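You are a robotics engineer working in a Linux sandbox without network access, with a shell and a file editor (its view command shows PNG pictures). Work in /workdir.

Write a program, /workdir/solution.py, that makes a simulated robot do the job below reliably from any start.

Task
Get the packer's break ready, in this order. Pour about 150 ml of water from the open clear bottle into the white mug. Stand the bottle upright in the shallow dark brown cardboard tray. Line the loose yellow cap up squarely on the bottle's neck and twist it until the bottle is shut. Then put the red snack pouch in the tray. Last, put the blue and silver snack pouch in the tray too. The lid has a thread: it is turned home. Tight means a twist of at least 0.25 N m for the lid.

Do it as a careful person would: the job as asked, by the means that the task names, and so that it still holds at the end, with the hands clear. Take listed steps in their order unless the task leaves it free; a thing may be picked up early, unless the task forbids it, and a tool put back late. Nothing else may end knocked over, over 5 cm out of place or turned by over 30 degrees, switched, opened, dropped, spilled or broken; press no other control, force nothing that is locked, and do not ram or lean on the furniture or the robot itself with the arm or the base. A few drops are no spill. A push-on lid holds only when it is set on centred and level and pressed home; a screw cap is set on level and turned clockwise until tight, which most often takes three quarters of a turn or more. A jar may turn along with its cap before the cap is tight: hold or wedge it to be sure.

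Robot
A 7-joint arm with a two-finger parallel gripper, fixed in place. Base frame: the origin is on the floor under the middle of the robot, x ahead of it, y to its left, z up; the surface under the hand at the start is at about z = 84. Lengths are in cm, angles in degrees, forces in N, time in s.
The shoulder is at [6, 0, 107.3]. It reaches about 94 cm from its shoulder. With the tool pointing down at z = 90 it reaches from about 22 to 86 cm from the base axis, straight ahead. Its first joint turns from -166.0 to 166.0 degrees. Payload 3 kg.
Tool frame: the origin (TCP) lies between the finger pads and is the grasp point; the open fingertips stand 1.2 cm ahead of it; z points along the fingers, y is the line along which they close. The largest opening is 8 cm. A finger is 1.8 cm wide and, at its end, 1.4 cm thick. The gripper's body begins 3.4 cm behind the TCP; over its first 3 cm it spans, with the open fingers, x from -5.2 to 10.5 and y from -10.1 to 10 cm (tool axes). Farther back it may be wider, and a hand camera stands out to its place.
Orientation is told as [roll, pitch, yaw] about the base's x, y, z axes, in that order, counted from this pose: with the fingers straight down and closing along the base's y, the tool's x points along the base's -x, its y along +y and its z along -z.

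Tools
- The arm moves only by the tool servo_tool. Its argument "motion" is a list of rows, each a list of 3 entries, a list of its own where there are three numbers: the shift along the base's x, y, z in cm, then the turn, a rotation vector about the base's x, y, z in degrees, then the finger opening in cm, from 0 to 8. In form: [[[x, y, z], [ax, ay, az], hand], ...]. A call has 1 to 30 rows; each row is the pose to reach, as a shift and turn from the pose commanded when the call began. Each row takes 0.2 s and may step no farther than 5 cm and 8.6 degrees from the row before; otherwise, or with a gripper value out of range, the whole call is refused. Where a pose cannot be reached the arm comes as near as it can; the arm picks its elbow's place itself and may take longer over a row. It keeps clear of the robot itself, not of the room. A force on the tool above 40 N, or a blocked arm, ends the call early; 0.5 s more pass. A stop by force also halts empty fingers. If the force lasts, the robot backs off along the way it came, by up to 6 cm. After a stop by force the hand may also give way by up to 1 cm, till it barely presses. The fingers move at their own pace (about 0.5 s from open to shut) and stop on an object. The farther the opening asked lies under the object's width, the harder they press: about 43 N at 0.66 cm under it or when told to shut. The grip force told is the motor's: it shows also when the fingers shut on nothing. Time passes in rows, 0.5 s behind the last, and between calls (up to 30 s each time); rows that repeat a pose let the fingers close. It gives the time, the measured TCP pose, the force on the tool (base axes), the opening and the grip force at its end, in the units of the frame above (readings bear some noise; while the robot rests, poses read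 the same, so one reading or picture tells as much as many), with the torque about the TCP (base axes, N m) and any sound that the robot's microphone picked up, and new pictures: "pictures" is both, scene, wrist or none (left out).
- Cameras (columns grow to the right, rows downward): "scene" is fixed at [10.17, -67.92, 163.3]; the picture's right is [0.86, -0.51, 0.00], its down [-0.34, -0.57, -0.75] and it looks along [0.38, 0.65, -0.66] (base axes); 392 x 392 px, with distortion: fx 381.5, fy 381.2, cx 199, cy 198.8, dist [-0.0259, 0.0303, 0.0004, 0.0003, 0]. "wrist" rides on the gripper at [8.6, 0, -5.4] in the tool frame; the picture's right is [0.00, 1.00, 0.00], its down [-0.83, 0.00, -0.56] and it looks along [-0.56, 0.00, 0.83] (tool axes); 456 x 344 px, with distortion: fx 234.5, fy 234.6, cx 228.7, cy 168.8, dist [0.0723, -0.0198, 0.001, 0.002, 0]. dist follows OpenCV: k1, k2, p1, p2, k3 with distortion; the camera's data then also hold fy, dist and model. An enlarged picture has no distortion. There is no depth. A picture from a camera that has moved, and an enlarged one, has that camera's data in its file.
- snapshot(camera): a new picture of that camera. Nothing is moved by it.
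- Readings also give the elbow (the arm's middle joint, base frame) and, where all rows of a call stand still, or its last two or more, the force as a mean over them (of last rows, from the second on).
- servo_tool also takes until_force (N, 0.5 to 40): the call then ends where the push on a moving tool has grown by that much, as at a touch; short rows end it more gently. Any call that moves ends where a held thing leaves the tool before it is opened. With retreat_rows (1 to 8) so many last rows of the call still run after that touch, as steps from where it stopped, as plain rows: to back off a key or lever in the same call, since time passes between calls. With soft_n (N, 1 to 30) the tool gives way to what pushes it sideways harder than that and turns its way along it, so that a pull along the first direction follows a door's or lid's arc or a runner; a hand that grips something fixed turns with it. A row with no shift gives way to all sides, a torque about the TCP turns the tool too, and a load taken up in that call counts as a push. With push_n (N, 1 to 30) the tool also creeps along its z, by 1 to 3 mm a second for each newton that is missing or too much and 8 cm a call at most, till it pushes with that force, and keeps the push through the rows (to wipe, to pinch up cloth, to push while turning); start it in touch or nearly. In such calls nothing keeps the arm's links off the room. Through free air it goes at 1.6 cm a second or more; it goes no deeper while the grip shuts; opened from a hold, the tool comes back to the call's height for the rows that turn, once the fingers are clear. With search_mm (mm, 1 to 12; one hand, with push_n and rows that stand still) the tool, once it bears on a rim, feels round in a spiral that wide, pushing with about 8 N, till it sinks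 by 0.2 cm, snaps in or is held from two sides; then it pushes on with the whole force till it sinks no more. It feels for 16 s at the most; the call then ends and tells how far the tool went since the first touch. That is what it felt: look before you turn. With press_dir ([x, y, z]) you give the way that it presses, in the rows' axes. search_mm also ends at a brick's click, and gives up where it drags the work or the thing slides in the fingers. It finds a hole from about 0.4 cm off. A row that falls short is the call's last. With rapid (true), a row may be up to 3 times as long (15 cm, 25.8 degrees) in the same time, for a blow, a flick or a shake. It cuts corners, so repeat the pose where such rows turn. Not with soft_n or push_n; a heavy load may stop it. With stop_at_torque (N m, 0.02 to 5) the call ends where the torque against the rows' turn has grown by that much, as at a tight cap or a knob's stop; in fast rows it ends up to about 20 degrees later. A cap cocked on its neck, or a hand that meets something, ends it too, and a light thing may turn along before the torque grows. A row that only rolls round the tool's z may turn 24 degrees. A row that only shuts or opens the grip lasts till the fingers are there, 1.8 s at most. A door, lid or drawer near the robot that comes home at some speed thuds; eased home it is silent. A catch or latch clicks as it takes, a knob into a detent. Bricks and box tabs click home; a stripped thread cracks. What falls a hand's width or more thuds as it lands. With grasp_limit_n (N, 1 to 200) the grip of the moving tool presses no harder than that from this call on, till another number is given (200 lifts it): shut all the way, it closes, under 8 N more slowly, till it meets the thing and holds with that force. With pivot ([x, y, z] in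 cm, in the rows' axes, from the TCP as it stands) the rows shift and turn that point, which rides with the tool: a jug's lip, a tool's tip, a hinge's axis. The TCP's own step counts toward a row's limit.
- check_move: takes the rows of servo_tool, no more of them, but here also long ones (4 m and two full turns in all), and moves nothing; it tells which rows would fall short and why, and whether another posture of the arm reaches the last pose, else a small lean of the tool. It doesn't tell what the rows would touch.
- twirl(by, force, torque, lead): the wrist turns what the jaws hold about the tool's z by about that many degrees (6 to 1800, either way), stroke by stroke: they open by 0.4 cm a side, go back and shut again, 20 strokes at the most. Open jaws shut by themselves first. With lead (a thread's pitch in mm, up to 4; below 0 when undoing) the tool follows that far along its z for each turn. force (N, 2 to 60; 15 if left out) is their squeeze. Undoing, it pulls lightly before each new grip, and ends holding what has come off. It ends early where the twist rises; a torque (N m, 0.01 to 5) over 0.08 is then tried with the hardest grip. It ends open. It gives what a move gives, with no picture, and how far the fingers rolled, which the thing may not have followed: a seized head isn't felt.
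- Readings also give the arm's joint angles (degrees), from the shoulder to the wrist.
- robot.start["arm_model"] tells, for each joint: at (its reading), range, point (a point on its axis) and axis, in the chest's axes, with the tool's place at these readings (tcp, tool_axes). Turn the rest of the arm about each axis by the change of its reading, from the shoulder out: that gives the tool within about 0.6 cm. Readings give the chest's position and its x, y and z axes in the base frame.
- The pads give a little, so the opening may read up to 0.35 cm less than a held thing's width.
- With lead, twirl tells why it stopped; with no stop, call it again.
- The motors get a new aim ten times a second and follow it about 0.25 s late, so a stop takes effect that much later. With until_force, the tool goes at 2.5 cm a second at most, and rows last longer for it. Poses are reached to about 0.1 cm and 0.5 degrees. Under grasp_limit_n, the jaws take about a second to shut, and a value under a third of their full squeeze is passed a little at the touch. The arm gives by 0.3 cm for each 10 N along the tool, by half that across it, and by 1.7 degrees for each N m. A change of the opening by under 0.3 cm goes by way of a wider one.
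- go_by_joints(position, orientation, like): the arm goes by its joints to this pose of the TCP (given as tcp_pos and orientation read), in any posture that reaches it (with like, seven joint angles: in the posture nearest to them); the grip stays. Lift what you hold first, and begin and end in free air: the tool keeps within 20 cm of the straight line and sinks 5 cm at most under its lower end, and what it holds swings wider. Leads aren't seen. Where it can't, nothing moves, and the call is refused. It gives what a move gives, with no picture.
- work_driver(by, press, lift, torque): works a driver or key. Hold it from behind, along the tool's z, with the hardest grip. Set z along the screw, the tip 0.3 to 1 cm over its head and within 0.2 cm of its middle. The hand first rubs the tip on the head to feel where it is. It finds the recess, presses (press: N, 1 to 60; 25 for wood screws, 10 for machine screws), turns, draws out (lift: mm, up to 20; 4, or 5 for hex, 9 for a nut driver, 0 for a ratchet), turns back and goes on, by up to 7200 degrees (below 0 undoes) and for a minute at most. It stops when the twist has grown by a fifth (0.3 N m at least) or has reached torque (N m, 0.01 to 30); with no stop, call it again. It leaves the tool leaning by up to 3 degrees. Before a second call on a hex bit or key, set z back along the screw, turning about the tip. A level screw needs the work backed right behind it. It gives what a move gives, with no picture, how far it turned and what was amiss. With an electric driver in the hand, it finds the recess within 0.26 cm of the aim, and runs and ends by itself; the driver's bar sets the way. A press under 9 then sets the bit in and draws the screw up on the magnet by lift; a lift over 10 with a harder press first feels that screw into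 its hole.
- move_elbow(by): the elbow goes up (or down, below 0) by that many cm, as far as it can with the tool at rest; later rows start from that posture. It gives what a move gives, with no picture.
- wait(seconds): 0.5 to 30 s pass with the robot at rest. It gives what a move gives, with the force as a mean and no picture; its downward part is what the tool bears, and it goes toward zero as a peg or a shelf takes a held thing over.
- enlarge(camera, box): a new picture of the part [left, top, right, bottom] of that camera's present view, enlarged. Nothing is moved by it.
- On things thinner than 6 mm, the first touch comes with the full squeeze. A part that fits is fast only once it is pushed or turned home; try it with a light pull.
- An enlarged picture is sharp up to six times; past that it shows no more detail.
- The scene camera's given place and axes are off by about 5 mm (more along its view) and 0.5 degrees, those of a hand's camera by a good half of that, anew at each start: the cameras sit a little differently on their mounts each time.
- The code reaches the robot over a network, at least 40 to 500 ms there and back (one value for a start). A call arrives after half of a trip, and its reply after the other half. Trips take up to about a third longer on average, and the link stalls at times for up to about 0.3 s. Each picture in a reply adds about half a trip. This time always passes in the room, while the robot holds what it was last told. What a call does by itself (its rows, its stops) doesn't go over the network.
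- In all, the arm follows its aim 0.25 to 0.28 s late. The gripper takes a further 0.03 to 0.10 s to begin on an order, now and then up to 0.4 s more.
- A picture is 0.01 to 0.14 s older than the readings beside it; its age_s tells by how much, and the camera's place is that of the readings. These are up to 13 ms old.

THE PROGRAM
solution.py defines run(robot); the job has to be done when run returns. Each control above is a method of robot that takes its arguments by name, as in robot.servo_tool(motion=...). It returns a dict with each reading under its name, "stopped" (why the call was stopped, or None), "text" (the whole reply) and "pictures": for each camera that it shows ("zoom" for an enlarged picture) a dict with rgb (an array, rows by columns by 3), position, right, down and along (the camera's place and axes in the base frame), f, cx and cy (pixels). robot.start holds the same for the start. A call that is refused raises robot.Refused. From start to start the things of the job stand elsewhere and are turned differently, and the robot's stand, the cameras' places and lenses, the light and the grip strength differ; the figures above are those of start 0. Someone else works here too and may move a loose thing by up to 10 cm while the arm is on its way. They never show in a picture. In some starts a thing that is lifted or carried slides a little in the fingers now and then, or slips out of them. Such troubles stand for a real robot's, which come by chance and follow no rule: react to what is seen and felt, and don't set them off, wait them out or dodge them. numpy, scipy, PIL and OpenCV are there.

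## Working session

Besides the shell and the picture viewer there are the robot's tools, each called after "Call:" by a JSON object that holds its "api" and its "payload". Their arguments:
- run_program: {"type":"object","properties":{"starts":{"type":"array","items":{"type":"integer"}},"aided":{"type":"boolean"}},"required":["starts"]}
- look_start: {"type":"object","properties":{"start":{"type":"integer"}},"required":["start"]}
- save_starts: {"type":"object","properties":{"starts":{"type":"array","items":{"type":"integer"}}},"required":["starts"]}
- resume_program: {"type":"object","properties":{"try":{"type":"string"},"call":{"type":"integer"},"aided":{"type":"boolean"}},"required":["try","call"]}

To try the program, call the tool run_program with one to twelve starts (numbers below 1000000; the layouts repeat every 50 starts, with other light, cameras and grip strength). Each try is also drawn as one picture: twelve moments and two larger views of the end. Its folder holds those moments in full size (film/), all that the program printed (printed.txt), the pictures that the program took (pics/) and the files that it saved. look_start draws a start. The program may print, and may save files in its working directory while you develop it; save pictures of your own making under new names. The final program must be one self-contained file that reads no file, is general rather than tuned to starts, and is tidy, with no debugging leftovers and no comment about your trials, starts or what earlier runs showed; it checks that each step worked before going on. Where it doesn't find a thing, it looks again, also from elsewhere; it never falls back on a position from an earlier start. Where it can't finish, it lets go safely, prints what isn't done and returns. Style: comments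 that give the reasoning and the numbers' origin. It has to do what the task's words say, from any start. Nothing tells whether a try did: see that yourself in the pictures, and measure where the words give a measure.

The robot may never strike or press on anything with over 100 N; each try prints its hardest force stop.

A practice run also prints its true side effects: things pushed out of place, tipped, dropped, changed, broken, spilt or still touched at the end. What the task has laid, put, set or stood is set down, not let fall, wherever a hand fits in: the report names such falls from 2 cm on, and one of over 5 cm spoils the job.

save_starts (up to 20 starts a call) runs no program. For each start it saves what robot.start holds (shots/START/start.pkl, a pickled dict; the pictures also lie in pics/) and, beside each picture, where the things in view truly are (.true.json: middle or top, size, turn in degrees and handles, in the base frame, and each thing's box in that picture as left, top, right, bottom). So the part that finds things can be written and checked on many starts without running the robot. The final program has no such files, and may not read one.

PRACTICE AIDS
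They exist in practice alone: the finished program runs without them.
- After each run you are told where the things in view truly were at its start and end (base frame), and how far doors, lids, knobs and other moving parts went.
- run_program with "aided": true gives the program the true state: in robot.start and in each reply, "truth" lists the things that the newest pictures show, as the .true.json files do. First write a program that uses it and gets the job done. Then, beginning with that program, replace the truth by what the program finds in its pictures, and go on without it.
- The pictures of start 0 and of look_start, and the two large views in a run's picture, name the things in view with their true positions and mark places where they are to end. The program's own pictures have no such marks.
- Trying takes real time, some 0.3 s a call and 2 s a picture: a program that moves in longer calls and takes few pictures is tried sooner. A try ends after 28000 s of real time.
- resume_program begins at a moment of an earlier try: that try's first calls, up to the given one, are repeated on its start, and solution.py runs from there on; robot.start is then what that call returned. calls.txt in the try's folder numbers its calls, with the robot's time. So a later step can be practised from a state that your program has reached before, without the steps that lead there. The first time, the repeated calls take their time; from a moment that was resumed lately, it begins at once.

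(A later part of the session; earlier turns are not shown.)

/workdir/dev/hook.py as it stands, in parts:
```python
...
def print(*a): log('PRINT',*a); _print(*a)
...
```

View /workdir/dev/ends044.png

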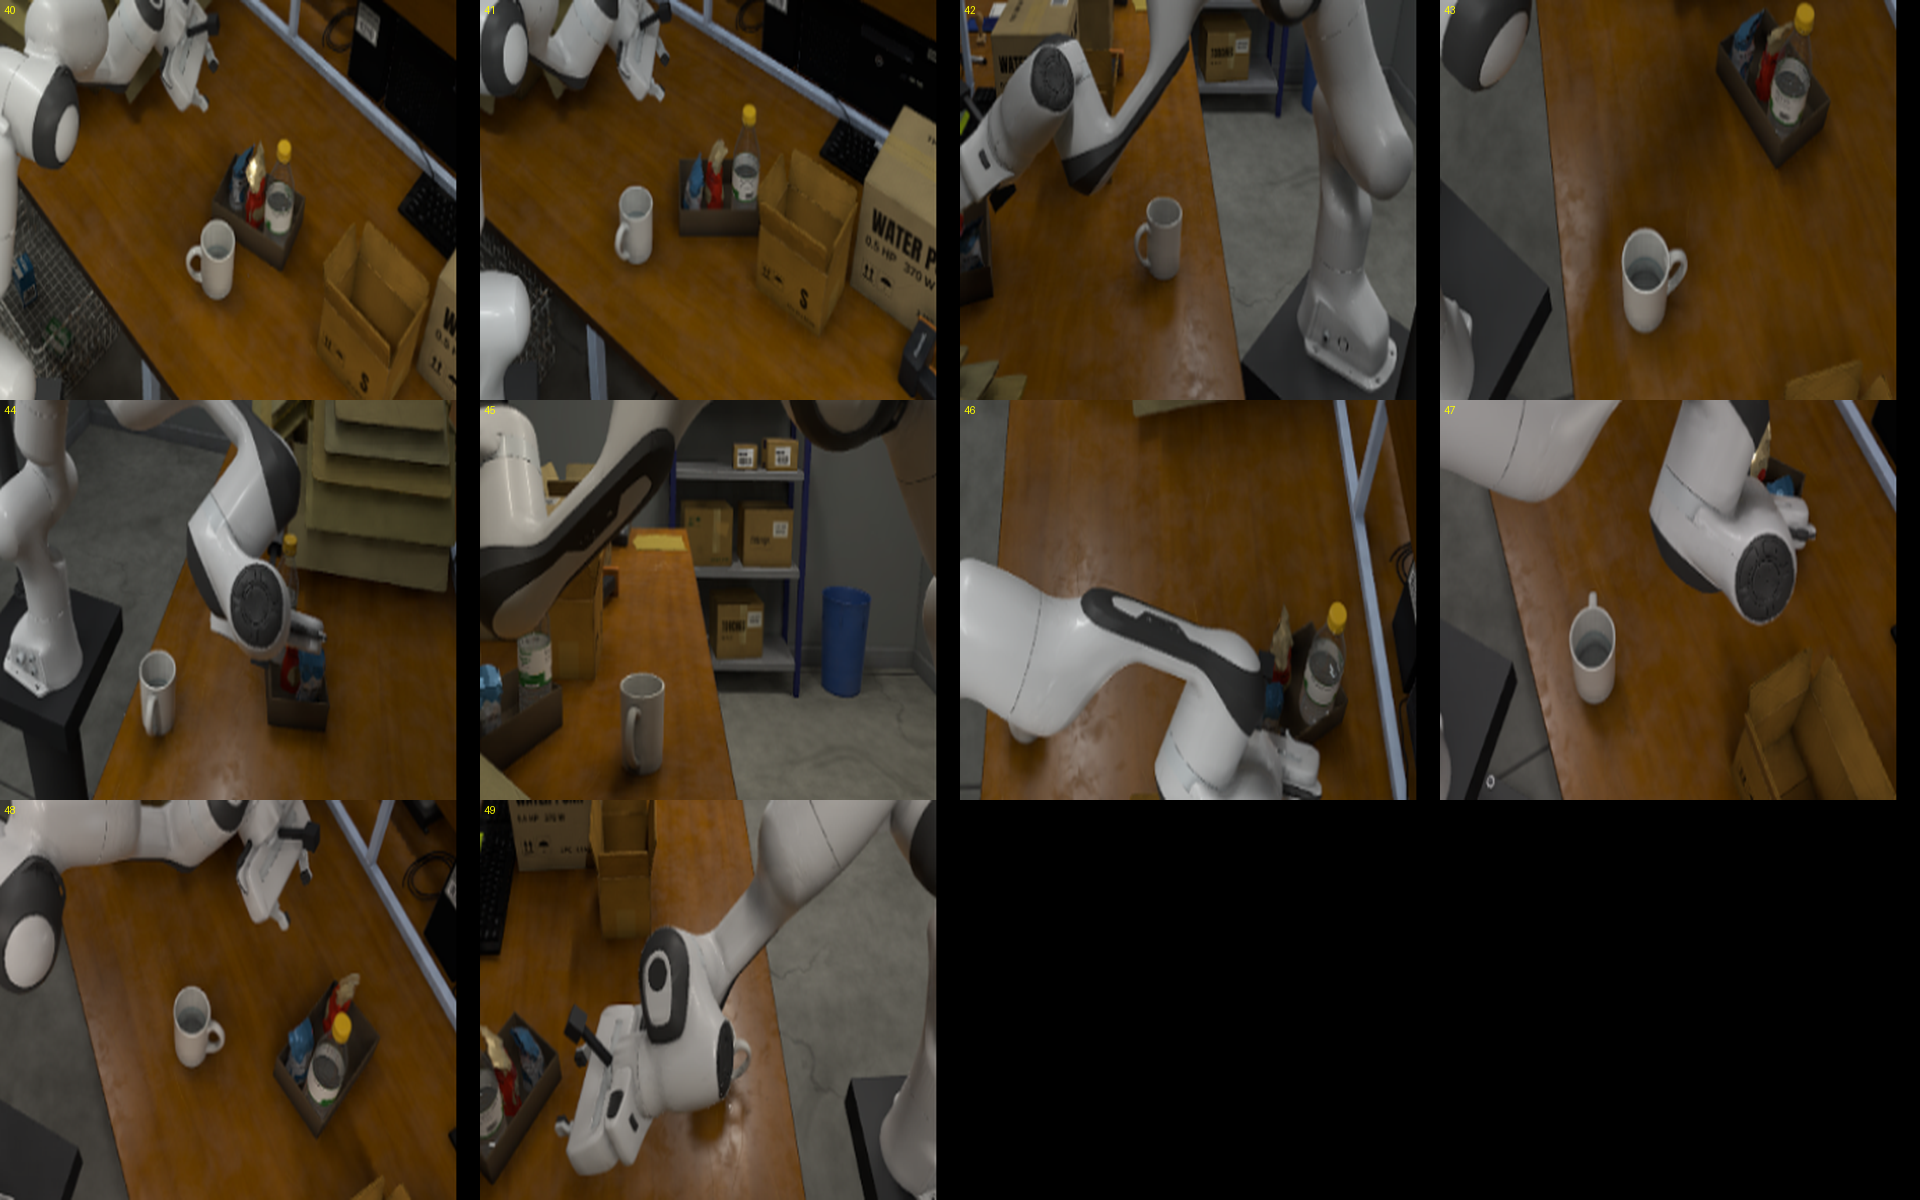

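```bash
cd /workdir; python3 - <<'E'
from PIL import Image, ImageDraw
import glob
W=Image.new('RGB',(4*456,4*344))
for r,s in enumerate((42,45,47,49)):
    fs=sorted(glob.glob(f'runs/044_start{s}/pics/*wrist*.png'))
    print(s,len(fs),[f.split('/')[-1] for f in fs[-14:]])
    pick=[fs[-1],fs[-2],fs[-4],fs[-6]]
    for c,f in enumerate(pick):
        im=Image.open(f).convert('RGB').resize((456,344))
        ImageDraw.Draw(im).text((4,4),f"{s} {f.split('/')[-1]}",fill=(255,255,0))
        W.paste(im,(c*456,r*344))
W.save('dev/ends044w.png')
E
ls runs/044_start45/pics | grep png | tail -40; sed -n 1,400p src/p6_job.py
```

```text
42 75 ['340_wrist.png', '351_wrist.png', '353_wrist.png', '356_wrist.png', '358_wrist.png', '361_wrist.png', '363_wrist.png', '369_wrist.png', '372_wrist.png', '379_wrist.png', '390_wrist.png', '392_wrist.png', '395_wrist.png', '397_wrist.png']
45 63 ['272_wrist.png', '283_wrist.png', '285_wrist.png', '288_wrist.png', '290_wrist.png', '296_wrist.png', '298_wrist.png', '305_wrist.png', '308_wrist.png', '319_wrist.png', '329_wrist.png', '331_wrist.png', '335_wrist.png', '337_wrist.png']
47 65 ['291_wrist.png', '302_wrist.png', '304_wrist.png', '307_wrist.png', '309_wrist.png', '314_wrist.png', '316_wrist.png', '322_wrist.png', '325_wrist.png', '332_wrist.png', '343_wrist.png', '345_wrist.png', '348_wrist.png', '350_wrist.png']
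49 70 ['313_wrist.png', '324_wrist.png', '326_wrist.png', '329_wrist.png', '331_wrist.png', '336_wrist.png', '338_wrist.png', '346_wrist.png', '349_wrist.png', '356_wrist.png', '367_wrist.png', '369_wrist.png', '374_wrist.png', '376_wrist.png']
112_zoom.png
114_wrist.png
127_wrist.png
130_wrist.png
135_wrist.png
137_wrist.png
143_wrist.png
145_wrist.png
150_wrist.png
154_wrist.png
156_wrist.png
166_wrist.png
171_wrist.png
172_wrist.png
185_wrist.png
196_wrist.png
206_wrist.png
216_wrist.png
238_wrist.png
240_wrist.png
243_wrist.png
245_wrist.png
248_wrist.png
250_wrist.png
258_wrist.png
261_wrist.png
272_wrist.png
283_wrist.png
285_wrist.png
288_wrist.png
290_wrist.png
296_wrist.png
298_wrist.png
305_wrist.png
308_wrist.png
319_wrist.png
329_wrist.png
331_wrist.png
335_wrist.png
337_wrist.png
# ------------------------------------------------------------------ the job

WATER = 150.0           # ml, from the task
ML_PER_NEWTON = 1000 / 9.81
# Tipped by 78.5 degrees, the bottle keeps 4.1 N of itself and water; each further degree lets 21 ml go.
BRIM_TIP, BRIM_WEIGHT, ML_PER_DEGREE = 78.5, 4.1, 21.0
THREAD = 250            # degrees that the cap runs freely
PITCH = 0.45            # and the cm by which it sinks in a full turn
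# A stroke stops exactly at the twist that it is given. The first tries for plenty; if the bottle
# slips before that, the others settle for the task's 0.25 N m and a margin for the twist at rest.
TWISTS = (0.33, 0.3, 0.28, 0.28)
POUCHES = ['red', 'blue']                   # in the task's order
TRIES = 8               # for each step
CRAMPED = 20            # a cost of stowing the pouches at which the bottle had better make room


class Job(Worker):
    """The steps of the task. Each may be run again after a Trouble, and then goes on from where things are."""

    def __init__(self, robot):
        super().__init__(robot)
        self.full_weight = None                     # of the bottle, before any water was poured
        self.turned = 0                             # degrees that the cap has gone down the thread
        self.tries = dict.fromkeys(POUCHES, 0)      # how often each pouch has been gone for

    def find_things(self):
        self.survey([name for name in LOOKS if name not in self.room.places])

    def pour_water(self):
        """Pour by weight, in shrinking helpings, since what is too much cannot be taken back."""
        self.take('bottle', BOTTLE_HOLDS)
        yaw, side = self.go_over('mug', lambda mug: pour_options(self.load, mug)).details
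        self.check_hold(3 * UP)
        tip = 0.1

        def tip_to(goal, swing):
            nonlocal tip
            angles, tip = np.linspace(tip, goal, int(abs(goal - tip) / swing) + 2), goal
            self.travel([pouring_pose(self.load, self.room.places['mug'], yaw, side * angle) for angle in angles])

        tip_to(55, 4)
        weight = self.arm.weigh(25)
        self.full_weight = self.full_weight or weight
        brim = BRIM_TIP + (BRIM_WEIGHT - weight) * ML_PER_NEWTON / ML_PER_DEGREE
        tip_to(np.clip(brim, 58, 90), 2)
        for share in (0.6, 0.8, 0.9, 1, 1, 1, 1, 1):
            missing = WATER - (self.full_weight - weight) * ML_PER_NEWTON
            if missing < 7:                 # as fine as the weighing
                break
            tip_to(min(tip + share * missing / ML_PER_DEGREE, 100), 0.3)
            self.arm.weigh(6)               # the stream dies down
            weight = self.arm.weigh(20)
        tip_to(0.1, 4)
        if missing >= 7:
            raise Trouble(f'{missing:.0f} ml of the water are still missing')
        print(f'Poured {WATER - missing:.0f} ml, by weight.')

    def corner_costs(self):
        """For each corner of the tray, how hard a bottle in it makes the rest of the job.

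        The neck must also be within reach if it ends up a little farther off. The pouches count
        for less than the cap, since the shut bottle can still make room for them.
        """
        room = self.room.supposing(cap=None)
        stowage, costs = Stowage(room, POUCHES), {}
        for corner in CORNERS:
            place = corner_place(room.places['tray'], corner, 0)
            farther = place + place_at((place[:3] - SHOULDER) * [0.01, 0.01, 0])
            costs[corner] = (np.mean([screw_cost(room, place), screw_cost(room, farther)])
                             + min(stowage.least_cost(room.supposing(bottle=place)) / 3, CRAMPED))
        return costs

    def in_tray(self, name):
        return self.room.over_tray(placed(5 * UP[None], self.room.places[name])[0])

    def confirm_in_tray(self, name):
        self.inspect(name)
        self.inspect('tray')
        if not self.in_tray(name):
            raise Trouble(f'the {name} is beside the tray')

    def stand_bottle(self):
        """Stand the bottle in a corner of the tray, whose walls will keep it from turning with the cap."""
        if not self.load:
            self.take('bottle', BOTTLE_HOLDS)
        plan = self.go_over('tray', lambda tray: stand_options(self.load, tray, self.corner_costs()))
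        (corner, yaw), tray = plan.details, self.room.places['tray']
        self.travel(plan.way[1:2], rest=2)
        self.check_hold(3 * UP)
        self.travel(way_down(self.load, corner_place(tray, corner, 1.5, yaw))[2:3], step=2)
        if abs(self.set_down(10, step=0.5) - BENCH - TRAY_CARD) > 2.2:
            raise Trouble('the bottle did not come down on the floor of the tray')
        place = corner_place(tray, corner, 0.1)
        self.check(self.arm.shift(0.4 * UP))
        self.check(self.arm.shift((place[:3] - self.load_foot()) * [1, 1, 0], step=0.3))
        self.set_down(1.2, step=0.1)
        self.release(place)
        self.confirm_in_tray('bottle')

    def turn_cap_over(self):
        """Between the strokes the fingers open by only 3 mm a side, so that the cap cannot roll away."""
        plan = self.go(self.room.plans(flip_options(self.room.places['cap']), ignore=['cap']))
        if not plan:                        # it lies too near to things
            self.take('cap', [(0, CAP_HOLD)])
            return self.put_aside(lambda place: self.room.least_cost(flip_options(place)))
        if not self.close_in(CAP_HOLD, plan.details):
            raise Trouble('the cap is not where it was')
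        for way in flip_strokes(self.room.places['cap'], plan.details):
            self.arm.move(way[:2], step=0.2, until_force=TOUCH)
            self.arm.grip(0)
            if self.arm.width < LEAST_WIDTH['cap']:     # it has fallen back
                break
            self.travel(way[2:5], step=0.5)
            self.arm.move(way[5:], step=0.1, until_force=TOUCH)
            self.arm.grip(2 * CAP_RADIUS + 0.6)
        self.let_go()

    def take_cap(self):
        for _ in range(6):
            self.inspect('cap')
            cap = self.room.places['cap']
            if cap[4]:
                self.push('cap', topple_options(cap), opening=0)
            elif open_side_up(self.sightings['cap'], cap):
                self.turn_cap_over()
            else:
                return self.take('cap', [(0, CAP_HOLD)])
        raise Trouble('the cap does not come to lie the right way up')

    def look_at_neck(self, pose):
        self.travel([pose], step=1.5, rest=2)
        if not self.still_there('cap' if self.capped() else 'bottle'):
            raise Trouble("the bottle's top is not where it was")

    def touch_neck(self, yaw, offset, heights):
        """Set the cap down this far [ahead, aside] of the neck's middle. Returns how deep it gets."""
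        neck = on_neck(self.room.places['bottle'][:3] + turn(2, yaw) @ [*offset, 0], yaw)
        for height in heights:              # each move takes up what the last has missed
            self.travel(way_to(self.load, neck, [(0, height)]), step=1.5)
        return neck[2] - 0.05 - self.set_down(heights[-1] + 1.5, step=0.1)

    def seat_cap(self, yaw, beside):
        """Centred, the cap sinks by 6.5 mm before it meets the thread. 1.5 mm off, it stays on the rim.

        So it is tried at one spot after another: rubbing it about would drag the bottle along.
        """
        # The camera errs more ahead than aside.
        spots = sorted(0.13 * np.array(list(product(range(-3, 4), (0, 1, -1)))), key=lambda s: length(s * [1, 1.6]))
        for _ in range(4):
            # The cap may have slid in the fingers. A touch well off the middle tells its height,
            # and only with that known can one picture tell the rest.
            risen = self.touch_neck(yaw, (0, 0.7), [2])
            self.load = self.load._replace(foot=self.load.foot + risen * UP @ self.arm.axes)
            self.check(self.arm.shift(1.5 * UP))
            self.look_at_neck(beside)
            self.check_hold(heading(yaw))
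            for number, spot in enumerate(spots):
                depth = self.touch_neck(yaw, spot, [0.8, 0.35] if number else [1.5, 0.8, 0.35])
                if 0.28 < depth < 1:
                    self.turned = 0
                    return
                if abs(depth) > 0.15:       # neither rim nor thread: it has slid again
                    break
        raise Trouble('the cap does not go over the neck')

    def grip_cap(self, pose):
        self.travel([pose], step=1.5)
        self.check(self.arm.grip(0))
        if self.arm.width < LEAST_WIDTH['cap']:
            raise Trouble('the fingers have missed the cap')

    def regrip_cap(self, yaw):
        self.look_at_neck(hand_at(CAP_HOLD, place_at(self.room.places['cap'], yaw)))
        self.grip_cap(hand_at(CAP_HOLD, place_at(self.room.places['cap'], yaw)))

    def turn_cap(self, pivot, axis, degrees, twist, **options):
        """Turn clockwise about the bottle's axis and sink with the thread. True if the twist is reached."""
        arm = self.arm
        turns = [(turn_by(-angle * axis), PITCH * angle / 360) for angle in np.linspace(0, degrees, 8)[1:]]
        way = [(pivot + matrix @ (arm.tcp - pivot) - sink * axis, matrix @ arm.axes) for matrix, sink in turns]
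        if arm.move(way, stop_at_torque=twist, **options):
            return False
        self.check('torque' in arm.stopped)
        return True

    def tighten(self, stroke, twist):
        """A stroke with the bottle wedged. True if the twist is reached.

        Flat on the card, the bottle slips at 0.0075 N m for each N of press. Leant by 2.5 degrees
        it stands on its edge and tries to roll, at right angles to the lean. That is aimed
        into the corner, where it jams and bears twice as much.
        """
        arm, tray, cap = self.arm, self.room.places['tray'], self.room.places['cap'][:3]
        corner = np.sign(self.room.from_tray(cap))
        foot = corner_place(tray, corner, 0)[:3]
        lean = turn(2, tray[3] - 65) @ [*corner, 0] / np.sqrt(2)
        tilt = turn_by(2.5 * np.cross(UP, lean))
        upright, leant = (foot + (cap[2] - foot[2]) * axis for axis in (UP, tilt @ UP))
        self.travel([(leant + tilt @ (arm.tcp - cap), tilt @ arm.axes)], step=0.25)
        self.press(min(1.1 * arm.squeeze, 29))      # more would slide the pads down, or stop the arm
        tight = self.turn_cap(leant, tilt @ UP, min(stroke, 70), twist - min(arm.mean_twist(), 0.1), swing=2.6)
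        arm.move([(upright + tilt.T @ (arm.tcp - leant) + arm.force / STIFFNESS, tilt.T @ arm.axes)], step=0.4)
        cap[:2] = upright[:2]
        return tight

    def screw_cap(self):
        """Put the cap on and turn it home, stroke by stroke."""
        if not self.capped():
            if not self.in_tray('bottle') or screw_cost(self.room, self.room.places['bottle']) == NO_WAY:
                self.stand_bottle()
            self.take_cap()
        options = screw_options(self.load or CAP_HOLD, self.room.places['bottle'])
        plan = self.go(self.room.plans(options, ignore=['bottle', 'cap']))
        if not plan:
            raise Trouble("no clear way to the bottle's neck")
        yaw, stroke = plan.details
        self.look_at_neck(plan.way[0])
        if self.load:
            self.seat_cap(yaw, plan.way[1])
            self.room.places['cap'], self.load = place_at(self.load_foot()), None
        else:
            self.travel(way_in(CAP_HOLD, self.room.places['cap'], yaw)[3:4], step=2)
            self.regrip_cap(yaw)
        while self.turned < THREAD:
            degrees, cap = min(stroke, THREAD - self.turned), self.room.places['cap']
            self.press(8)
            if self.turn_cap(cap[:3], UP, degrees, TWISTS[0]):
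                raise Trouble('the cap jams on the neck')
            self.turned += degrees
            cap[2] -= PITCH * degrees / 360
            self.arm.shift(self.arm.force / STIFFNESS)
            self.arm.grip(5)
            self.regrip_cap(yaw)
        for twist in TWISTS:
            self.press(5)
            tight = self.tighten(stroke, twist)
            self.arm.grip(5)
            if tight:
                break
            self.regrip_cap(yaw)
        else:
            raise Trouble('the cap does not get tight')
        self.travel(plan.way[2::-2], step=2)
        self.arm.grip(8)
        self.confirm_in_tray('cap')
        if not self.capped():
            raise Trouble('the cap is not on the bottle')
        print(f'Turned the cap home with {twist} N m.')

    def make_room(self, stowage):
        """Where the shut bottle bars the pouches' way in, carry it by its cap to another spot in the tray."""
        room, tray, cap = self.room, self.room.places['tray'], self.room.places['cap']
        cost = stowage.cost(room)
        if cost < CRAMPED:
            return False
        places = [corner_place(tray, spot, 0.4) for spot in product((-1, -0.5, 0, 0.5, 1), (-1, 1))]
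        moves = [(stowage.least_cost(room.supposing(bottle=place, cap=None)), cap[:3], (place - cap)[:3] * [1, 1, 0])
                 for place in places
                 if room.thing_distance(np.linspace(place[:3], room.places['bottle'][:3]) + UP,
                                        ignore=['bottle', 'tray']).min() > BOTTLE_RADIUS]
        plans = room.plans(shift_options(moves), ignore=['bottle', 'cap'])
        plan = self.go([plan for plan in plans if plan.cost < cost - 6])    # it must be worth the handling
        if plan:
            self.look_at_neck(plan.way[1])
            self.grip_cap(plan.way[2])
            self.check(self.arm.shift(0.4 * UP))
            self.check(self.arm.shift(plan.details, step=0.5, rest=3))
            self.arm.shift(-UP, step=0.1, until_force=TOUCH)
            self.arm.grip(8)
            for name in ('cap', 'bottle'):
                room.places[name][:3] += plan.details
            self.travel(plan.way[-2:], step=2)
            self.confirm_in_tray('bottle')
        return bool(plan)

    def pass_rim(self):
        """Slowly, since a knock would twist the pouch out of the fingers. If it catches, try farther in."""
        rim = BENCH + TRAY_HEIGHT
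        for _ in range(4):
            if self.set_down(self.load_foot()[2] - rim + 1.8, step=0.2) < rim - 1.4:
                return
            outward = self.room.from_tray(self.load_foot()) / (TRAY_HALF - 3.5)     # 1 at a wall
            self.check(self.arm.shift(0.8 * UP))
            self.check(self.arm.shift(axes_of(self.room.places['tray'])[:, :2] @ (-0.6 * outward)))
        raise Trouble('the pouch does not get past the rim of the tray')

    def put_in_tray(self, stowage):
        """Stand the first of its pouches in the tray, leaving room for the other."""
        name, plans = stowage.names[0], stowage.plans(self.room, 8)
        holds = [(plan.cost, plan.details[0]) for plan in plans if plan.cost < plans[0].cost + 3]
        if not holds:
            raise Trouble('no spot in the tray can be reached')
        if not self.grips(name, holds):
            self.take(name, pouch_holds(name))
            self.put_aside(lambda place: self.room.least_cost(grip_options(holds[:1], place)))
            self.inspect(name)
        self.grasp(name, holds)
        plans = Stowage(self.room, stowage.names, self.load).plans(self.room, 20)
        self.lift()
        plan = self.go(plans)
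        if not plan:
            raise Trouble('no clear way to a free spot in the tray')
        if not self.still_there('cap'):     # the pouch hides most of the tray
            raise Trouble('the tray or the bottle has been moved')
        self.travel(plan.way[1:3], step=2.5)
        self.pass_rim()
        if self.set_down(6, step=0.3) > BENCH + 3:
            raise Trouble('the pouch did not come down on the floor of the tray')
        self.release(*plan.details[1:])
        self.confirm_in_tray(name)

    def stow(self, name):
        """Get a pouch into the tray, unless it is there."""
        self.inspect(name)
        names, fell = POUCHES[POUCHES.index(name):], name in self.dropped
        self.dropped.discard(name)
        if self.in_tray(name):
            if fell and self.grips(name, pouch_holds(name)):    # it is to be set down, not let fall
                self.put_in_tray(Stowage(self.room, names))
            return
        self.tries[name] += 1
        # A pouch that has fallen may lie too far off or too near to things, or not as it seems to.
        for doubt in (self.tries[name] > 3, False, False):
            place = self.room.places[name]
            if place[4] and (doubt or self.room.least_cost(grip_options(pouch_holds(name), place), ignore=[name]) > 10):
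                self.drag_clear(name)
        stowage = Stowage(self.room, names)
        if self.make_room(stowage):
            stowage = Stowage(self.room, names)
        if name == 'blue' and stowage.cost(self.room) > 2 * CRAMPED:    # the red one has settled in its way
            anew = Stowage(self.room, POUCHES)
            if anew.cost(self.room) + CRAMPED < stowage.cost(self.room):
                self.put_in_tray(anew)
        self.put_in_tray(stowage)

    def stow_red(self):
        self.stow('red')

    def stow_blue(self):
        if self.tries['blue']:              # the last try may have cost the red one its place
            self.stow('red')
        self.stow('blue')

    def attempt(self, step, things):
        """Run a step. After a Trouble, empty the hand, look at its things anew and try again."""
        for number in range(TRIES):
            try:
                if number:
                    self.let_go()
                    for name in things:
                        self.inspect(name)
                return step()
            except (Trouble, self.robot.Refused) as trouble:
                print('Trouble:', trouble)
        raise GiveUp(f'a step has failed {TRIES} times')


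def run(robot):
    job = Job(robot)
    steps = [('finding the things', job.find_things, []),
             ('pouring the water', job.pour_water, ['mug', 'bottle']),
             ('standing the bottle in the tray', job.stand_bottle, ['tray', 'bottle']),
             ('shutting the bottle', job.screw_cap, ['tray', 'cap', 'bottle']),
             ('putting the red pouch in the tray', job.stow_red, ['tray', 'bottle']),
             ('putting the blue pouch in the tray', job.stow_blue, ['tray', 'bottle'])]
    for number, (_, step, things) in enumerate(steps):
        try:
            job.attempt(step, things)
        except GiveUp as reason:
            with suppress(Trouble, robot.Refused):
                job.let_go()
            print(f'Given up ({reason}). Not done:', ', '.join(label for label, _, _ in steps[number:]))
            return
    print('The break is ready.')
```

View /workdir/dev/ends044w.png

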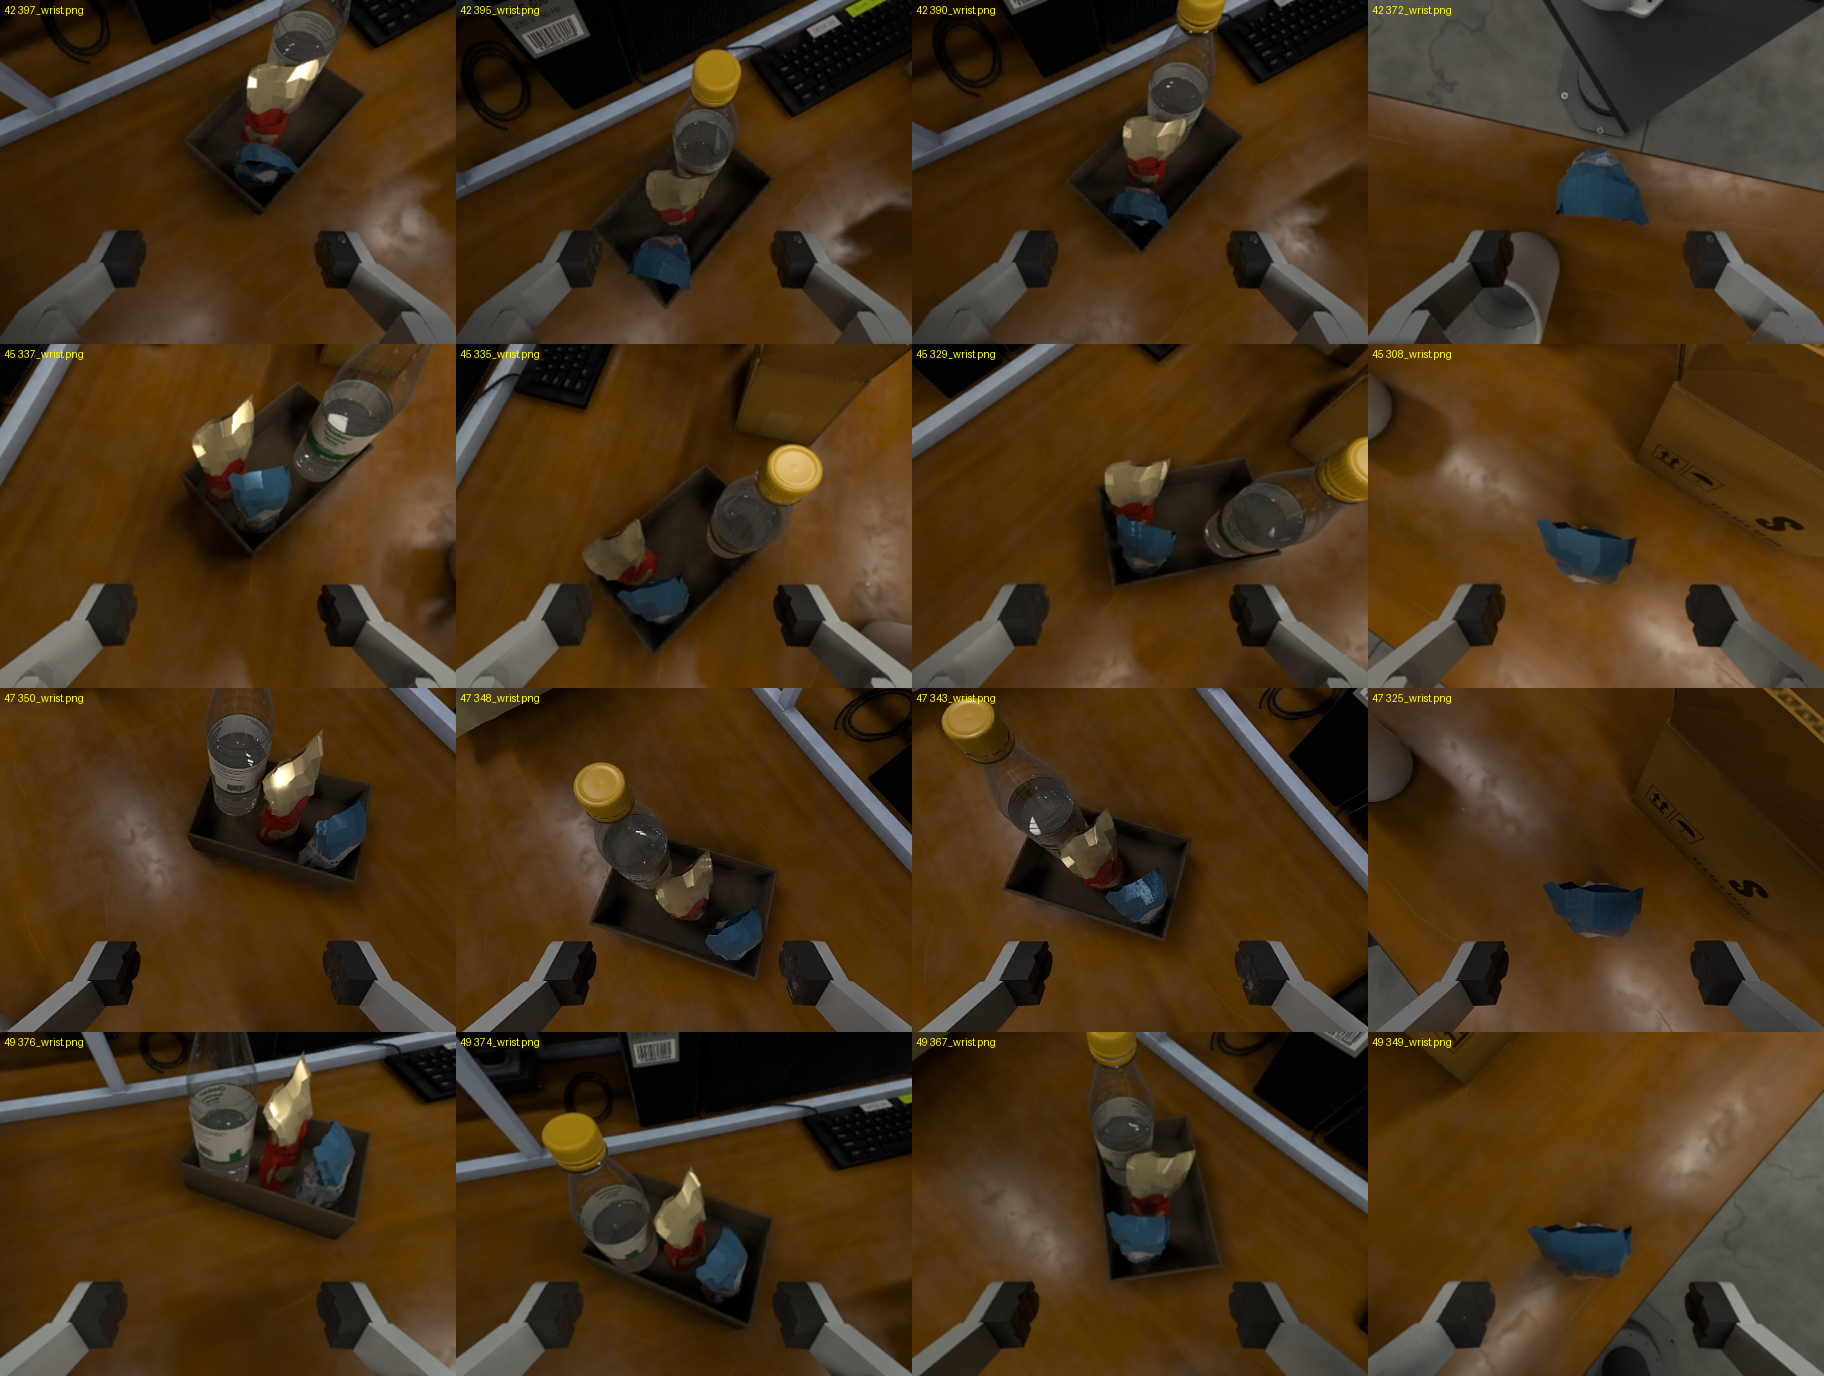

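```bash
cd /workdir; ls runs | sed 's/.*start//' | sort -n | uniq | tr '\n' ' '; echo; grep -n "MUG\|BOTTLE_\|^BENCH" solution.py | head -40; ls runs/044_start48/pics | head -60; cat runs/044_start48/pics/$(ls runs/044_start48/pics | grep wrist.json | tail -1)
```

```text
0 1 2 5 6 7 8 9 10 13 15 16 17 19 25 29 30 31 32 34 36 40 41 42 43 44 45 46 47 48 49 60 109 110 115 119 121 127 132 135 136 160 202 204 205 211 214 217 303 306 312 316 320 338 418 422 423 424 426 428 429 433 434 437 439 502 511 526 530 607 609 619 620 636 701 713 721 
30:BENCH = 84.0                                # height of the bench top, from the robot's data
31:BOTTLE_RADIUS, BOTTLE_HEIGHT = 3.2, 21.3
33:MUG_RADIUS, MUG_HEIGHT = 3.9, 9.5
278:    rings = {'bottle': ((3.3, 0), (3.3, 12), (1.4, BOTTLE_HEIGHT)), 'cap': ((1.9, 0), (1.9, CAP_HEIGHT))}
348:    rim = np.tanh(sum(ridge_match(view, 'white', places, 0.55, MUG_RADIUS - 0.22, MUG_HEIGHT - 0.1)))
349:    inside = view.read('grey', placed(circle(2.5, MUG_HEIGHT), places))
394:    'mug': Looks('white', MUG_HEIGHT, [3.7], [3.0, 4.4], 0.5, mug_match, 0.3, 4, 0.4),
584:    'bottle': [[0, 0, 0, 0, BOTTLE_RADIUS, 0, 15.5], [0, 0, 0, 0, 2.5, 0, 18], [0, 0, 0, 0, 1.7, 0, 22]],
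585:    'mug': [[0, 0, 0, 0, MUG_RADIUS, 0, MUG_HEIGHT], [5, 0, 2, 0, 0.7, 0, 9]],
600:    'bottle': [[0, 0, z, BOTTLE_RADIUS] for z in (2.4, 5, 8, 11, 13.5)] + [[0, 0, 17, 2.3], [0, 0, 20, 1.6]],
847:BOTTLE_WAY_IN = [(-7, 17), (-7, 11), (-5.5, 6), (-2, 1.5), (0, 0)]
860:BOTTLE_HOLDS = [(dislike, hold('bottle', [-short, 0, GRIP_HEIGHT], 0, lean))
886:    return way_to(load, place_at(place, yaw), BOTTLE_WAY_IN if load.name == 'bottle' else CAP_WAY_IN)
924:    foot = mug[:3] + height * UP - turn(2, yaw) @ turn(0, tip) @ [0, -1.1 * side, BOTTLE_HEIGHT]
941:    return floor_place(tray, *(np.array(corner) * (TRAY_HALF - TRAY_CARD - BOTTLE_RADIUS - gap)), yaw)
972:    return place_at(bottle[:3] + BOTTLE_HEIGHT * UP, yaw)
1577:        self.take('bottle', BOTTLE_HOLDS)
1631:            self.take('bottle', BOTTLE_HOLDS)
1806:                                        ignore=['bottle', 'tray']).min() > BOTTLE_RADIUS]
000_scene.json
000_scene.png
000_wrist.json
000_wrist.png
005_wrist.json
005_wrist.png
008_wrist.json
008_wrist.png
012_wrist.json
012_wrist.png
016_wrist.json
016_wrist.png
019_wrist.json
019_wrist.png
023_wrist.json
023_wrist.png
026_wrist.json
026_wrist.png
030_wrist.json
030_wrist.png
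033_wrist.json
033_wrist.png
037_wrist.json
037_wrist.png
040_wrist.json
040_wrist.png
044_wrist.json
044_wrist.png
047_wrist.json
047_wrist.png
051_wrist.json
051_wrist.png
054_wrist.json
054_wrist.png
064_wrist.json
064_wrist.png
067_wrist.json
067_wrist.png
070_wrist.json
070_wrist.png
077_wrist.json
077_wrist.png
079_wrist.json
079_wrist.png
081_zoom.json
081_zoom.png
084_zoom.json
084_zoom.png
085_wrist.json
085_wrist.png
113_wrist.json
113_wrist.png
116_wrist.json
116_wrist.png
117_zoom.json
117_zoom.png
123_zoom.json
123_zoom.png
127_wrist.json
127_wrist.png
{"position": [54.81, 58.91, 115.25], "right": [-0.2591, -0.9658, 0.0035], "down": [-0.9305, 0.2487, -0.2687], "along": [0.2587, -0.0729, -0.9632], "f": 234.5, "cx": 228.7, "cy": 168.8, "fy": 234.6, "dist": [0.0723, -0.0198, 0.001, 0.002, 0], "model": "radial", "age_s": 0.041}
```

```bash
cd /workdir; cat src/p0_head.py; wc -l src/*; grep -n "def \|^class " src/p2*.py src/p3*.py | head -100
```

```text
"""Get the packer's break ready: pour the water, shut the bottle in the tray, add the two pouches.

The wrist camera first sweeps over the bench. Things are found by fitting their known shapes to
their colours in several views; all else that stands there is mapped by stereo. For each step many
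ways of the hand are listed, and a model of arm and room picks the one with the most room to spare,
with an eye to the steps that follow. Since someone may move things, each is looked at again on the
way to it. Each step is checked by sight or touch, and is taken up anew if that shows trouble.

Lengths are in cm, angles in degrees, forces in N, all in the robot's base frame.
"""
import copy
import warnings
from collections import namedtuple
from contextlib import suppress
from functools import cached_property, lru_cache
from itertools import islice, product
from operator import itemgetter

import cv2
import numpy as np
from scipy import ndimage
from scipy.optimize import minimize
from scipy.sparse import csr_matrix
from scipy.sparse.csgraph import dijkstra
from scipy.spatial.distance import cdist
from scipy.spatial.transform import Rotation

# ------------------------------------------------------------------ the things, as measured

BENCH = 84.0                                # height of the bench top, from the robot's data
BOTTLE_RADIUS, BOTTLE_HEIGHT = 3.2, 21.3
RING_RADIUS, RING_HEIGHT = 1.46, 19.85      # the yellow seal ring that stays on the neck
MUG_RADIUS, MUG_HEIGHT = 3.9, 9.5
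TRAY_HALF = np.array([10.0, 6.5])           # half its length and width, outside
TRAY_HEIGHT, TRAY_CARD = 5.5, 0.4           # floor and walls are of the same card
CAP_RADIUS, CAP_HEIGHT = 1.6, 1.3
CAP_BEVEL = 0.27                            # its rounded top edge looks that much smaller
# A pouch is a stack of ovals that ends in a seam along its own x, bent over toward its -y.
# Each row: height, x and y of the middle, half width, half thickness.
POUCH_SLICES = {
    'red': np.array([[0, 0.15, 0, 3.05, 2.3], [5.5, 0.3, 0.1, 2.55, 2.0], [8.5, 0.35, -0.2, 2.85, 2.05],
                     [11.5, 0.15, -1.1, 3.0, 1.1], [12.3, -0.1, -1.35, 2.9, 0.8], [14, -2.7, -1.9, 0.5, 0.3]]),
    'blue': np.array([[0, -0.2, 0, 2.6, 2.2], [4.5, -0.3, 0, 2.6, 2.2], [7.3, -0.3, -0.5, 2.65, 1.75],
                      [9.3, 0, -0.9, 2.9, 1.35], [10.9, 0.25, -1.8, 2.9, 0.35]])}
POUCH_HALF = np.array([3.15, 2.4])          # an oval of this half width and thickness covers the foot of either
# What has fallen over: the height of its axis, by how much it may be tipped, and how far a look
# of that kind is believed. The cap can stand on its edge, but from aslant it seems to when it
# doesn't. A pouch lies on its front or back, or leans on something.
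FALLEN = {'cap': (CAP_RADIUS, [90], 0.75), 'red': (2.3, [90, -90, 60, -60], 1), 'blue': (2.3, [90, -90, 60, -60], 1)}
# Heights up to which a pouch keeps its thickness, and from which it flares across the seams.
POUCH_GRIPS = {'red': (7.0, 8.2), 'blue': (5.2, 7.4)}
SEAM_YAW = {'red': -2, 'blue': 5}           # of the line through both side seams, which is a little askew
# Fingers that shut farther than this have a thing by a part that tapers, and will lose it.
LEAST_WIDTH = {'bottle': 5.4, 'cap': 2.8, 'red': 3.85, 'blue': 4.35}


class Trouble(Exception):
    """A step cannot be carried out as things stand, but is worth another try."""


class GiveUp(Exception):
    """The job cannot be finished."""


# ------------------------------------------------------------------ geometry

UP = np.array([0.0, 0.0, 1.0])
FINGERS_DOWN = np.diag([-1.0, 1.0, -1.0])   # the tool's axes at orientation [0, 0, 0]


def turn(axis, degrees):
    """Rotation matrices about axis 0, 1 or 2, for one angle or an array of them."""
    angle = np.radians(np.asarray(degrees, float))
    i, j = (axis + 1) % 3, (axis + 2) % 3
    matrix = np.zeros(angle.shape + (3, 3))
    matrix[..., axis, axis] = 1
    matrix[..., i, i] = matrix[..., j, j] = np.cos(angle)
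    matrix[..., j, i] = np.sin(angle)
    matrix[..., i, j] = -np.sin(angle)
    return matrix


def turn_by(vector):
    return Rotation.from_rotvec(np.radians(vector)).as_matrix()


def turn_between(start, end):
    """The rotation vector, in base axes, that takes the axes `start` to `end`."""
    return np.degrees(Rotation.from_matrix(end @ np.swapaxes(start, -1, -2)).as_rotvec())


def length(vectors):
    return np.linalg.norm(vectors, axis=-1)


def righting(up):
    """The rotation vector that makes a unit vector point straight up."""
    axis = np.cross(up, UP)
    return axis * (np.degrees(np.arctan2(length(axis), up[..., 2])) / (length(axis) + 1e-9))[..., None]


def heading(degrees):
    """Level unit vectors."""
    return turn(2, degrees)[..., 0]


def circle(radius, height=0.0, count=24):
    return radius * heading(np.arange(count) * 360 / count) + height * UP


def place_at(foot, yaw=0.0, tip=0.0):
    """A thing's place: its foot's x, y and z, its yaw, and how far it is tipped about its own x."""
    return np.array([*foot[:3], yaw, tip])


def axes_of(place):
    return turn(2, place[..., 3]) @ turn(0, place[..., 4])


def placed(points, place):
    """Where a thing's own points are when it has this place, or each of many places."""
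    return points @ np.swapaxes(axes_of(place), -1, -2) + place[..., None, :3]


def ramp(value, zero_at, one_at):
    return np.clip((value - zero_at) / (one_at - zero_at), 0, 1)


def pouch_rings(name, heights, grown=0.0):
    """Rings of points round a pouch at these heights, `grown` cm outside its skin."""
    slices = POUCH_SLICES[name]
    rings = []
    for z in heights:
        x, y, wide, thick = (np.interp(z, slices[:, 0], column) for column in slices.T[1:])
        rings.append(circle(1, count=14) * np.maximum([wide + grown, thick + grown, 0], 0) + [x, y, z])
    return rings


def pouch_skin(name, heights, grown=0.0):
    return np.concatenate(pouch_rings(name, heights, grown))
  140 src/p0_head.py
  330 src/p1_see.py
  360 src/p2_plan.py
  304 src/p3_ways.py
   67 src/p4_arm.py
  335 src/p5_skills.py
  374 src/p6_job.py
 1910 total
src/p2_plan.py:12:def arm_frames(joints):
src/p2_plan.py:22:def unwound(joints):
src/p2_plan.py:27:def postures(tcps, axes):
src/p2_plan.py:59:def nudged(joints, tcps, axes):
src/p2_plan.py:75:def tool_axes(azimuth, lean, roll=180):
src/p2_plan.py:83:def waypoints(end):
src/p2_plan.py:139:def hand_body(tcps, axes, load):
src/p2_plan.py:148:def arm_body(joints):
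src/p2_plan.py:158:def crowding(gaps):
src/p2_plan.py:166:def block_distance(points, blocks):
src/p2_plan.py:174:def stereo_points(left, right):
src/p2_plan.py:198:class Room:
src/p2_plan.py:201:    def __init__(self):
src/p2_plan.py:205:    def supposing(self, **places):
src/p2_plan.py:211:    def map_clutter(self, views):
src/p2_plan.py:232:    def from_tray(self, points):
src/p2_plan.py:236:    def over_tray(self, points):
src/p2_plan.py:239:    def thing_distance(self, points, ignore=()):
src/p2_plan.py:247:    def gaps(self, centres, radii, ignore=(), off_bench=slice(None)):
src/p2_plan.py:255:    def hand_strain(self, tcps, axes, load=None, ignore=()):
src/p2_plan.py:261:    def arm_strain(self, joints):
src/p2_plan.py:267:    def leeway(self, joints, load):
src/p2_plan.py:272:    def strain(self, joints, **hand):
src/p2_plan.py:277:    def follow(self, joints, tcps, axes, **hand):
src/p2_plan.py:287:    def plans(self, options, **hand):
src/p2_plan.py:312:    def least_cost(self, options, **hand):
src/p2_plan.py:315:    def route(self, start, goal, load):
src/p2_plan.py:321:        def room_at(joints):
src/p2_plan.py:328:        def clear(a, b):
src/p3_ways.py:16:def hold(name, point, azimuth, lean, roll=180):
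src/p3_ways.py:29:def hand_at(load, place):
src/p3_ways.py:35:def way_to(load, place, steps):
src/p3_ways.py:41:def way_down(load, place, slant=0):
src/p3_ways.py:46:def way_in(load, place, yaw):
src/p3_ways.py:53:def grip_options(holds, place):
src/p3_ways.py:62:def view_options(room, name, distance, load):
src/p3_ways.py:80:def pouring_pose(load, mug, yaw, tip):
src/p3_ways.py:92:def pour_options(load, mug):
src/p3_ways.py:98:def floor_place(tray, x, y, yaw=0.0):
src/p3_ways.py:103:def corner_place(tray, corner, gap, yaw=0.0):
src/p3_ways.py:108:def stand_options(load, tray, dislikes):
src/p3_ways.py:115:def flip_strokes(cap, yaw):
src/p3_ways.py:130:def flip_options(cap):
src/p3_ways.py:134:def on_neck(bottle, yaw):
src/p3_ways.py:139:def screw_options(load, bottle):
src/p3_ways.py:147:def screw_cost(room, bottle):
src/p3_ways.py:151:def shift_options(moves):
src/p3_ways.py:161:def topple_options(cap):
src/p3_ways.py:167:def drag_options(room, name, spots):
src/p3_ways.py:188:def pouch_holds(name):
src/p3_ways.py:200:    def deepest(dislike, grips, *side):
src/p3_ways.py:223:def pouch_slot(tray, spot, yaw):
src/p3_ways.py:229:class Stowage:
src/p3_ways.py:236:    def __init__(self, room, names, held=None):
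src/p3_ways.py:247:    def handiest_grips(room, name):
src/p3_ways.py:255:    def arm_costs(self, room, load):
src/p3_ways.py:263:    def choices(self, room, number=0):
src/p3_ways.py:285:    def workable(self, room):
src/p3_ways.py:293:    def plans(self, room, count):
src/p3_ways.py:297:    def cost(self, room):
src/p3_ways.py:300:    def least_cost(self, room, number=0):
```

```bash
cd /workdir; python3 - <<'E'
from PIL import Image, ImageDraw
import glob
fs=sorted(glob.glob('runs/044_start48/pics/*wrist*.png'))
print(len(fs))
W=Image.new('RGB',(9*228,9*172))
for i,f in enumerate(fs[:81]):
    im=Image.open(f).convert('RGB').resize((228,172))
    ImageDraw.Draw(im).text((4,4),f.split('/')[-1][:3],fill=(255,255,0))
    W.paste(im,((i%9)*228,(i//9)*172))
W.save('dev/all48.png')
E
grep -n "^def \|^class \|    def " src/p1_see.py; sed -n 1,75p src/p1_see.py
```

```text
68
8:def grey_of(pictures):
15:def through_lens(picture, seen):
28:def sample(image, pixels):
33:def climb(score, start, steps):
40:def camera_seat(pictures):
52:    def contrast(seat, image, gap):
66:class View:
69:    def __init__(self, picture, grey, seat=np.zeros(4)):
81:    def paints(self):
110:    def pixels(self, points):
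113:    def pixel_size(self, point):
116:    def hide(self, points):
121:    def read(self, paint, points):
125:def finger_corners(opening):
132:def outline_of(name):
144:def outline_match(view, paint, places, gap, edge, outward, height, bevel=0.0):
156:def ridge_match(view, paint, places, gap, radius, height):
163:def cap_match(view, places, gap):
177:def open_side_up(views, cap):
184:def tray_match(view, places, gap):
190:def bottle_match(view, places, gap):
204:def mug_match(view, places, gap):
213:def silhouette_match(view, paint, places, gap, rings):
232:def red_match(view, places, gap):
238:def blue_match(view, places, gap):
259:def likely_spots(views, looks, centre, reach, count):
279:def agreement(views, looks, places, gap=0.0):
288:def fit(views, looks, place):
305:def locate(views, name, near, reach):
327:def distance_between(name, one, other):
# ------------------------------------------------------------------ pictures

# The wrist camera on the hand, from the robot's data: its place, and its right, down and along.
CAMERA_AT = np.array([8.64, 0.0, -5.39])
CAMERA_AXES = np.array([[0, 1, 0], [-0.8269, 0, -0.5624], [-0.5624, 0, 0.8269]])


def grey_of(pictures):
    """What grey looks like to a camera: floor, fingers and robot make up its pale pixels."""
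    rgb = np.concatenate([picture['rgb'][::3, ::3].reshape(-1, 3) for picture in pictures]).astype(float)
    grey = np.median(rgb[(rgb.min(1) > 0.65 * rgb.max(1)) & (rgb.max(1) > np.median(rgb))], axis=0)
    return grey / grey[1]


def through_lens(picture, seen):
    """Pixels of points that are given in a camera's own axes."""
    depth = np.maximum(seen[..., 2], 0.01)
    x, y = seen[..., 0] / depth, seen[..., 1] / depth
    k1, k2, p1, p2 = picture.get('dist', np.zeros(4))[:4]
    x, y = np.clip(x, -9, 9), np.clip(y, -9, 9)
    r2 = np.minimum(x * x + y * y, 2.5)     # beyond the corners the polynomial would fold back
    gain = 1 + k1 * r2 + k2 * r2 * r2
    u = picture['f'] * (x * gain + 2 * p1 * x * y + p2 * (r2 + 2 * x * x))
    v = picture.get('fy', picture['f']) * (y * gain + 2 * p2 * x * y + p1 * (r2 + 2 * y * y))
    return np.stack([u + picture['cx'], v + picture['cy']], axis=-1) - 0.5     # to pixel centres


def sample(image, pixels):
    """Values between the pixels; NaN outside the picture."""
    return ndimage.map_coordinates(image, [pixels[..., 1], pixels[..., 0]], order=1, cval=np.nan)


def climb(score, start, steps):
    """The parameters near `start` with the highest score."""
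    simplex = np.vstack([start, start + np.diag(steps)])
    return minimize(lambda x: -score(x), start, method='Nelder-Mead',
                    options={'initial_simplex': simplex, 'xatol': 0.002, 'fatol': 1e-4}).x


def camera_seat(pictures):
    """How the wrist camera sits off its stated place: [right, down, along, roll].

    It is off by more than the cap has play on the neck. The open hand's dark pads stay
    put while the bench goes by, so the median picture shows them as a sharp target.
    """
    shade = np.median([np.log(picture['rgb'].mean(-1) + 8) for picture in pictures], axis=0)
    pad = np.array([[0.9, 4, 1.1], [0.9, 4.93, 1.1], [0.9, 4.93, -0.35],
                    [-1.06, 4.93, -0.35], [-1.06, 4, -0.35]])   # its outline, in tool axes
    corners = (np.array([pad, pad[::-1] * [1, -1, 1]]) - CAMERA_AT) @ CAMERA_AXES.T
    along = np.linspace(0.15, 0.85, 8)[:, None, None, None]

    def contrast(seat, image, gap):
        pixels = through_lens(pictures[0], (corners - seat[:3]) @ turn(2, seat[3]))
        edges = np.diff(pixels, axis=1)
        outward = gap * edges[..., ::-1] * [1, -1] / length(edges)[..., None]
        points = pixels[:, :-1] + along * edges
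        return np.nan_to_num(np.tanh(sample(image, points + outward) - sample(image, points - outward))).mean()

    seat = np.zeros(4)
    for gap in (8, 4, 2, 1):                # pixels: from coarse to fine
        image = cv2.GaussianBlur(shade, (0, 0), 0.7 * gap)
        seat = climb(lambda s: contrast(s, image, gap), seat, [0.03 * gap] * 3 + [0.3])
    return seat


class View:
    """A picture, its camera's true pose, and how much each pixel looks like each paint."""

    def __init__(self, picture, grey, seat=np.zeros(4)):
        axes = np.array([picture['right'], picture['down'], picture['along']])
        self.picture = picture
        self.position = picture['position'] + seat[:3] @ axes
        self.axes = turn(2, -seat[3]) @ axes
        # Colours are freed of the camera's cast and scaled so that the wood's red is 1.
        rgb = cv2.GaussianBlur((picture['rgb'] / grey).astype(np.float32), (0, 0), 0.5)
```

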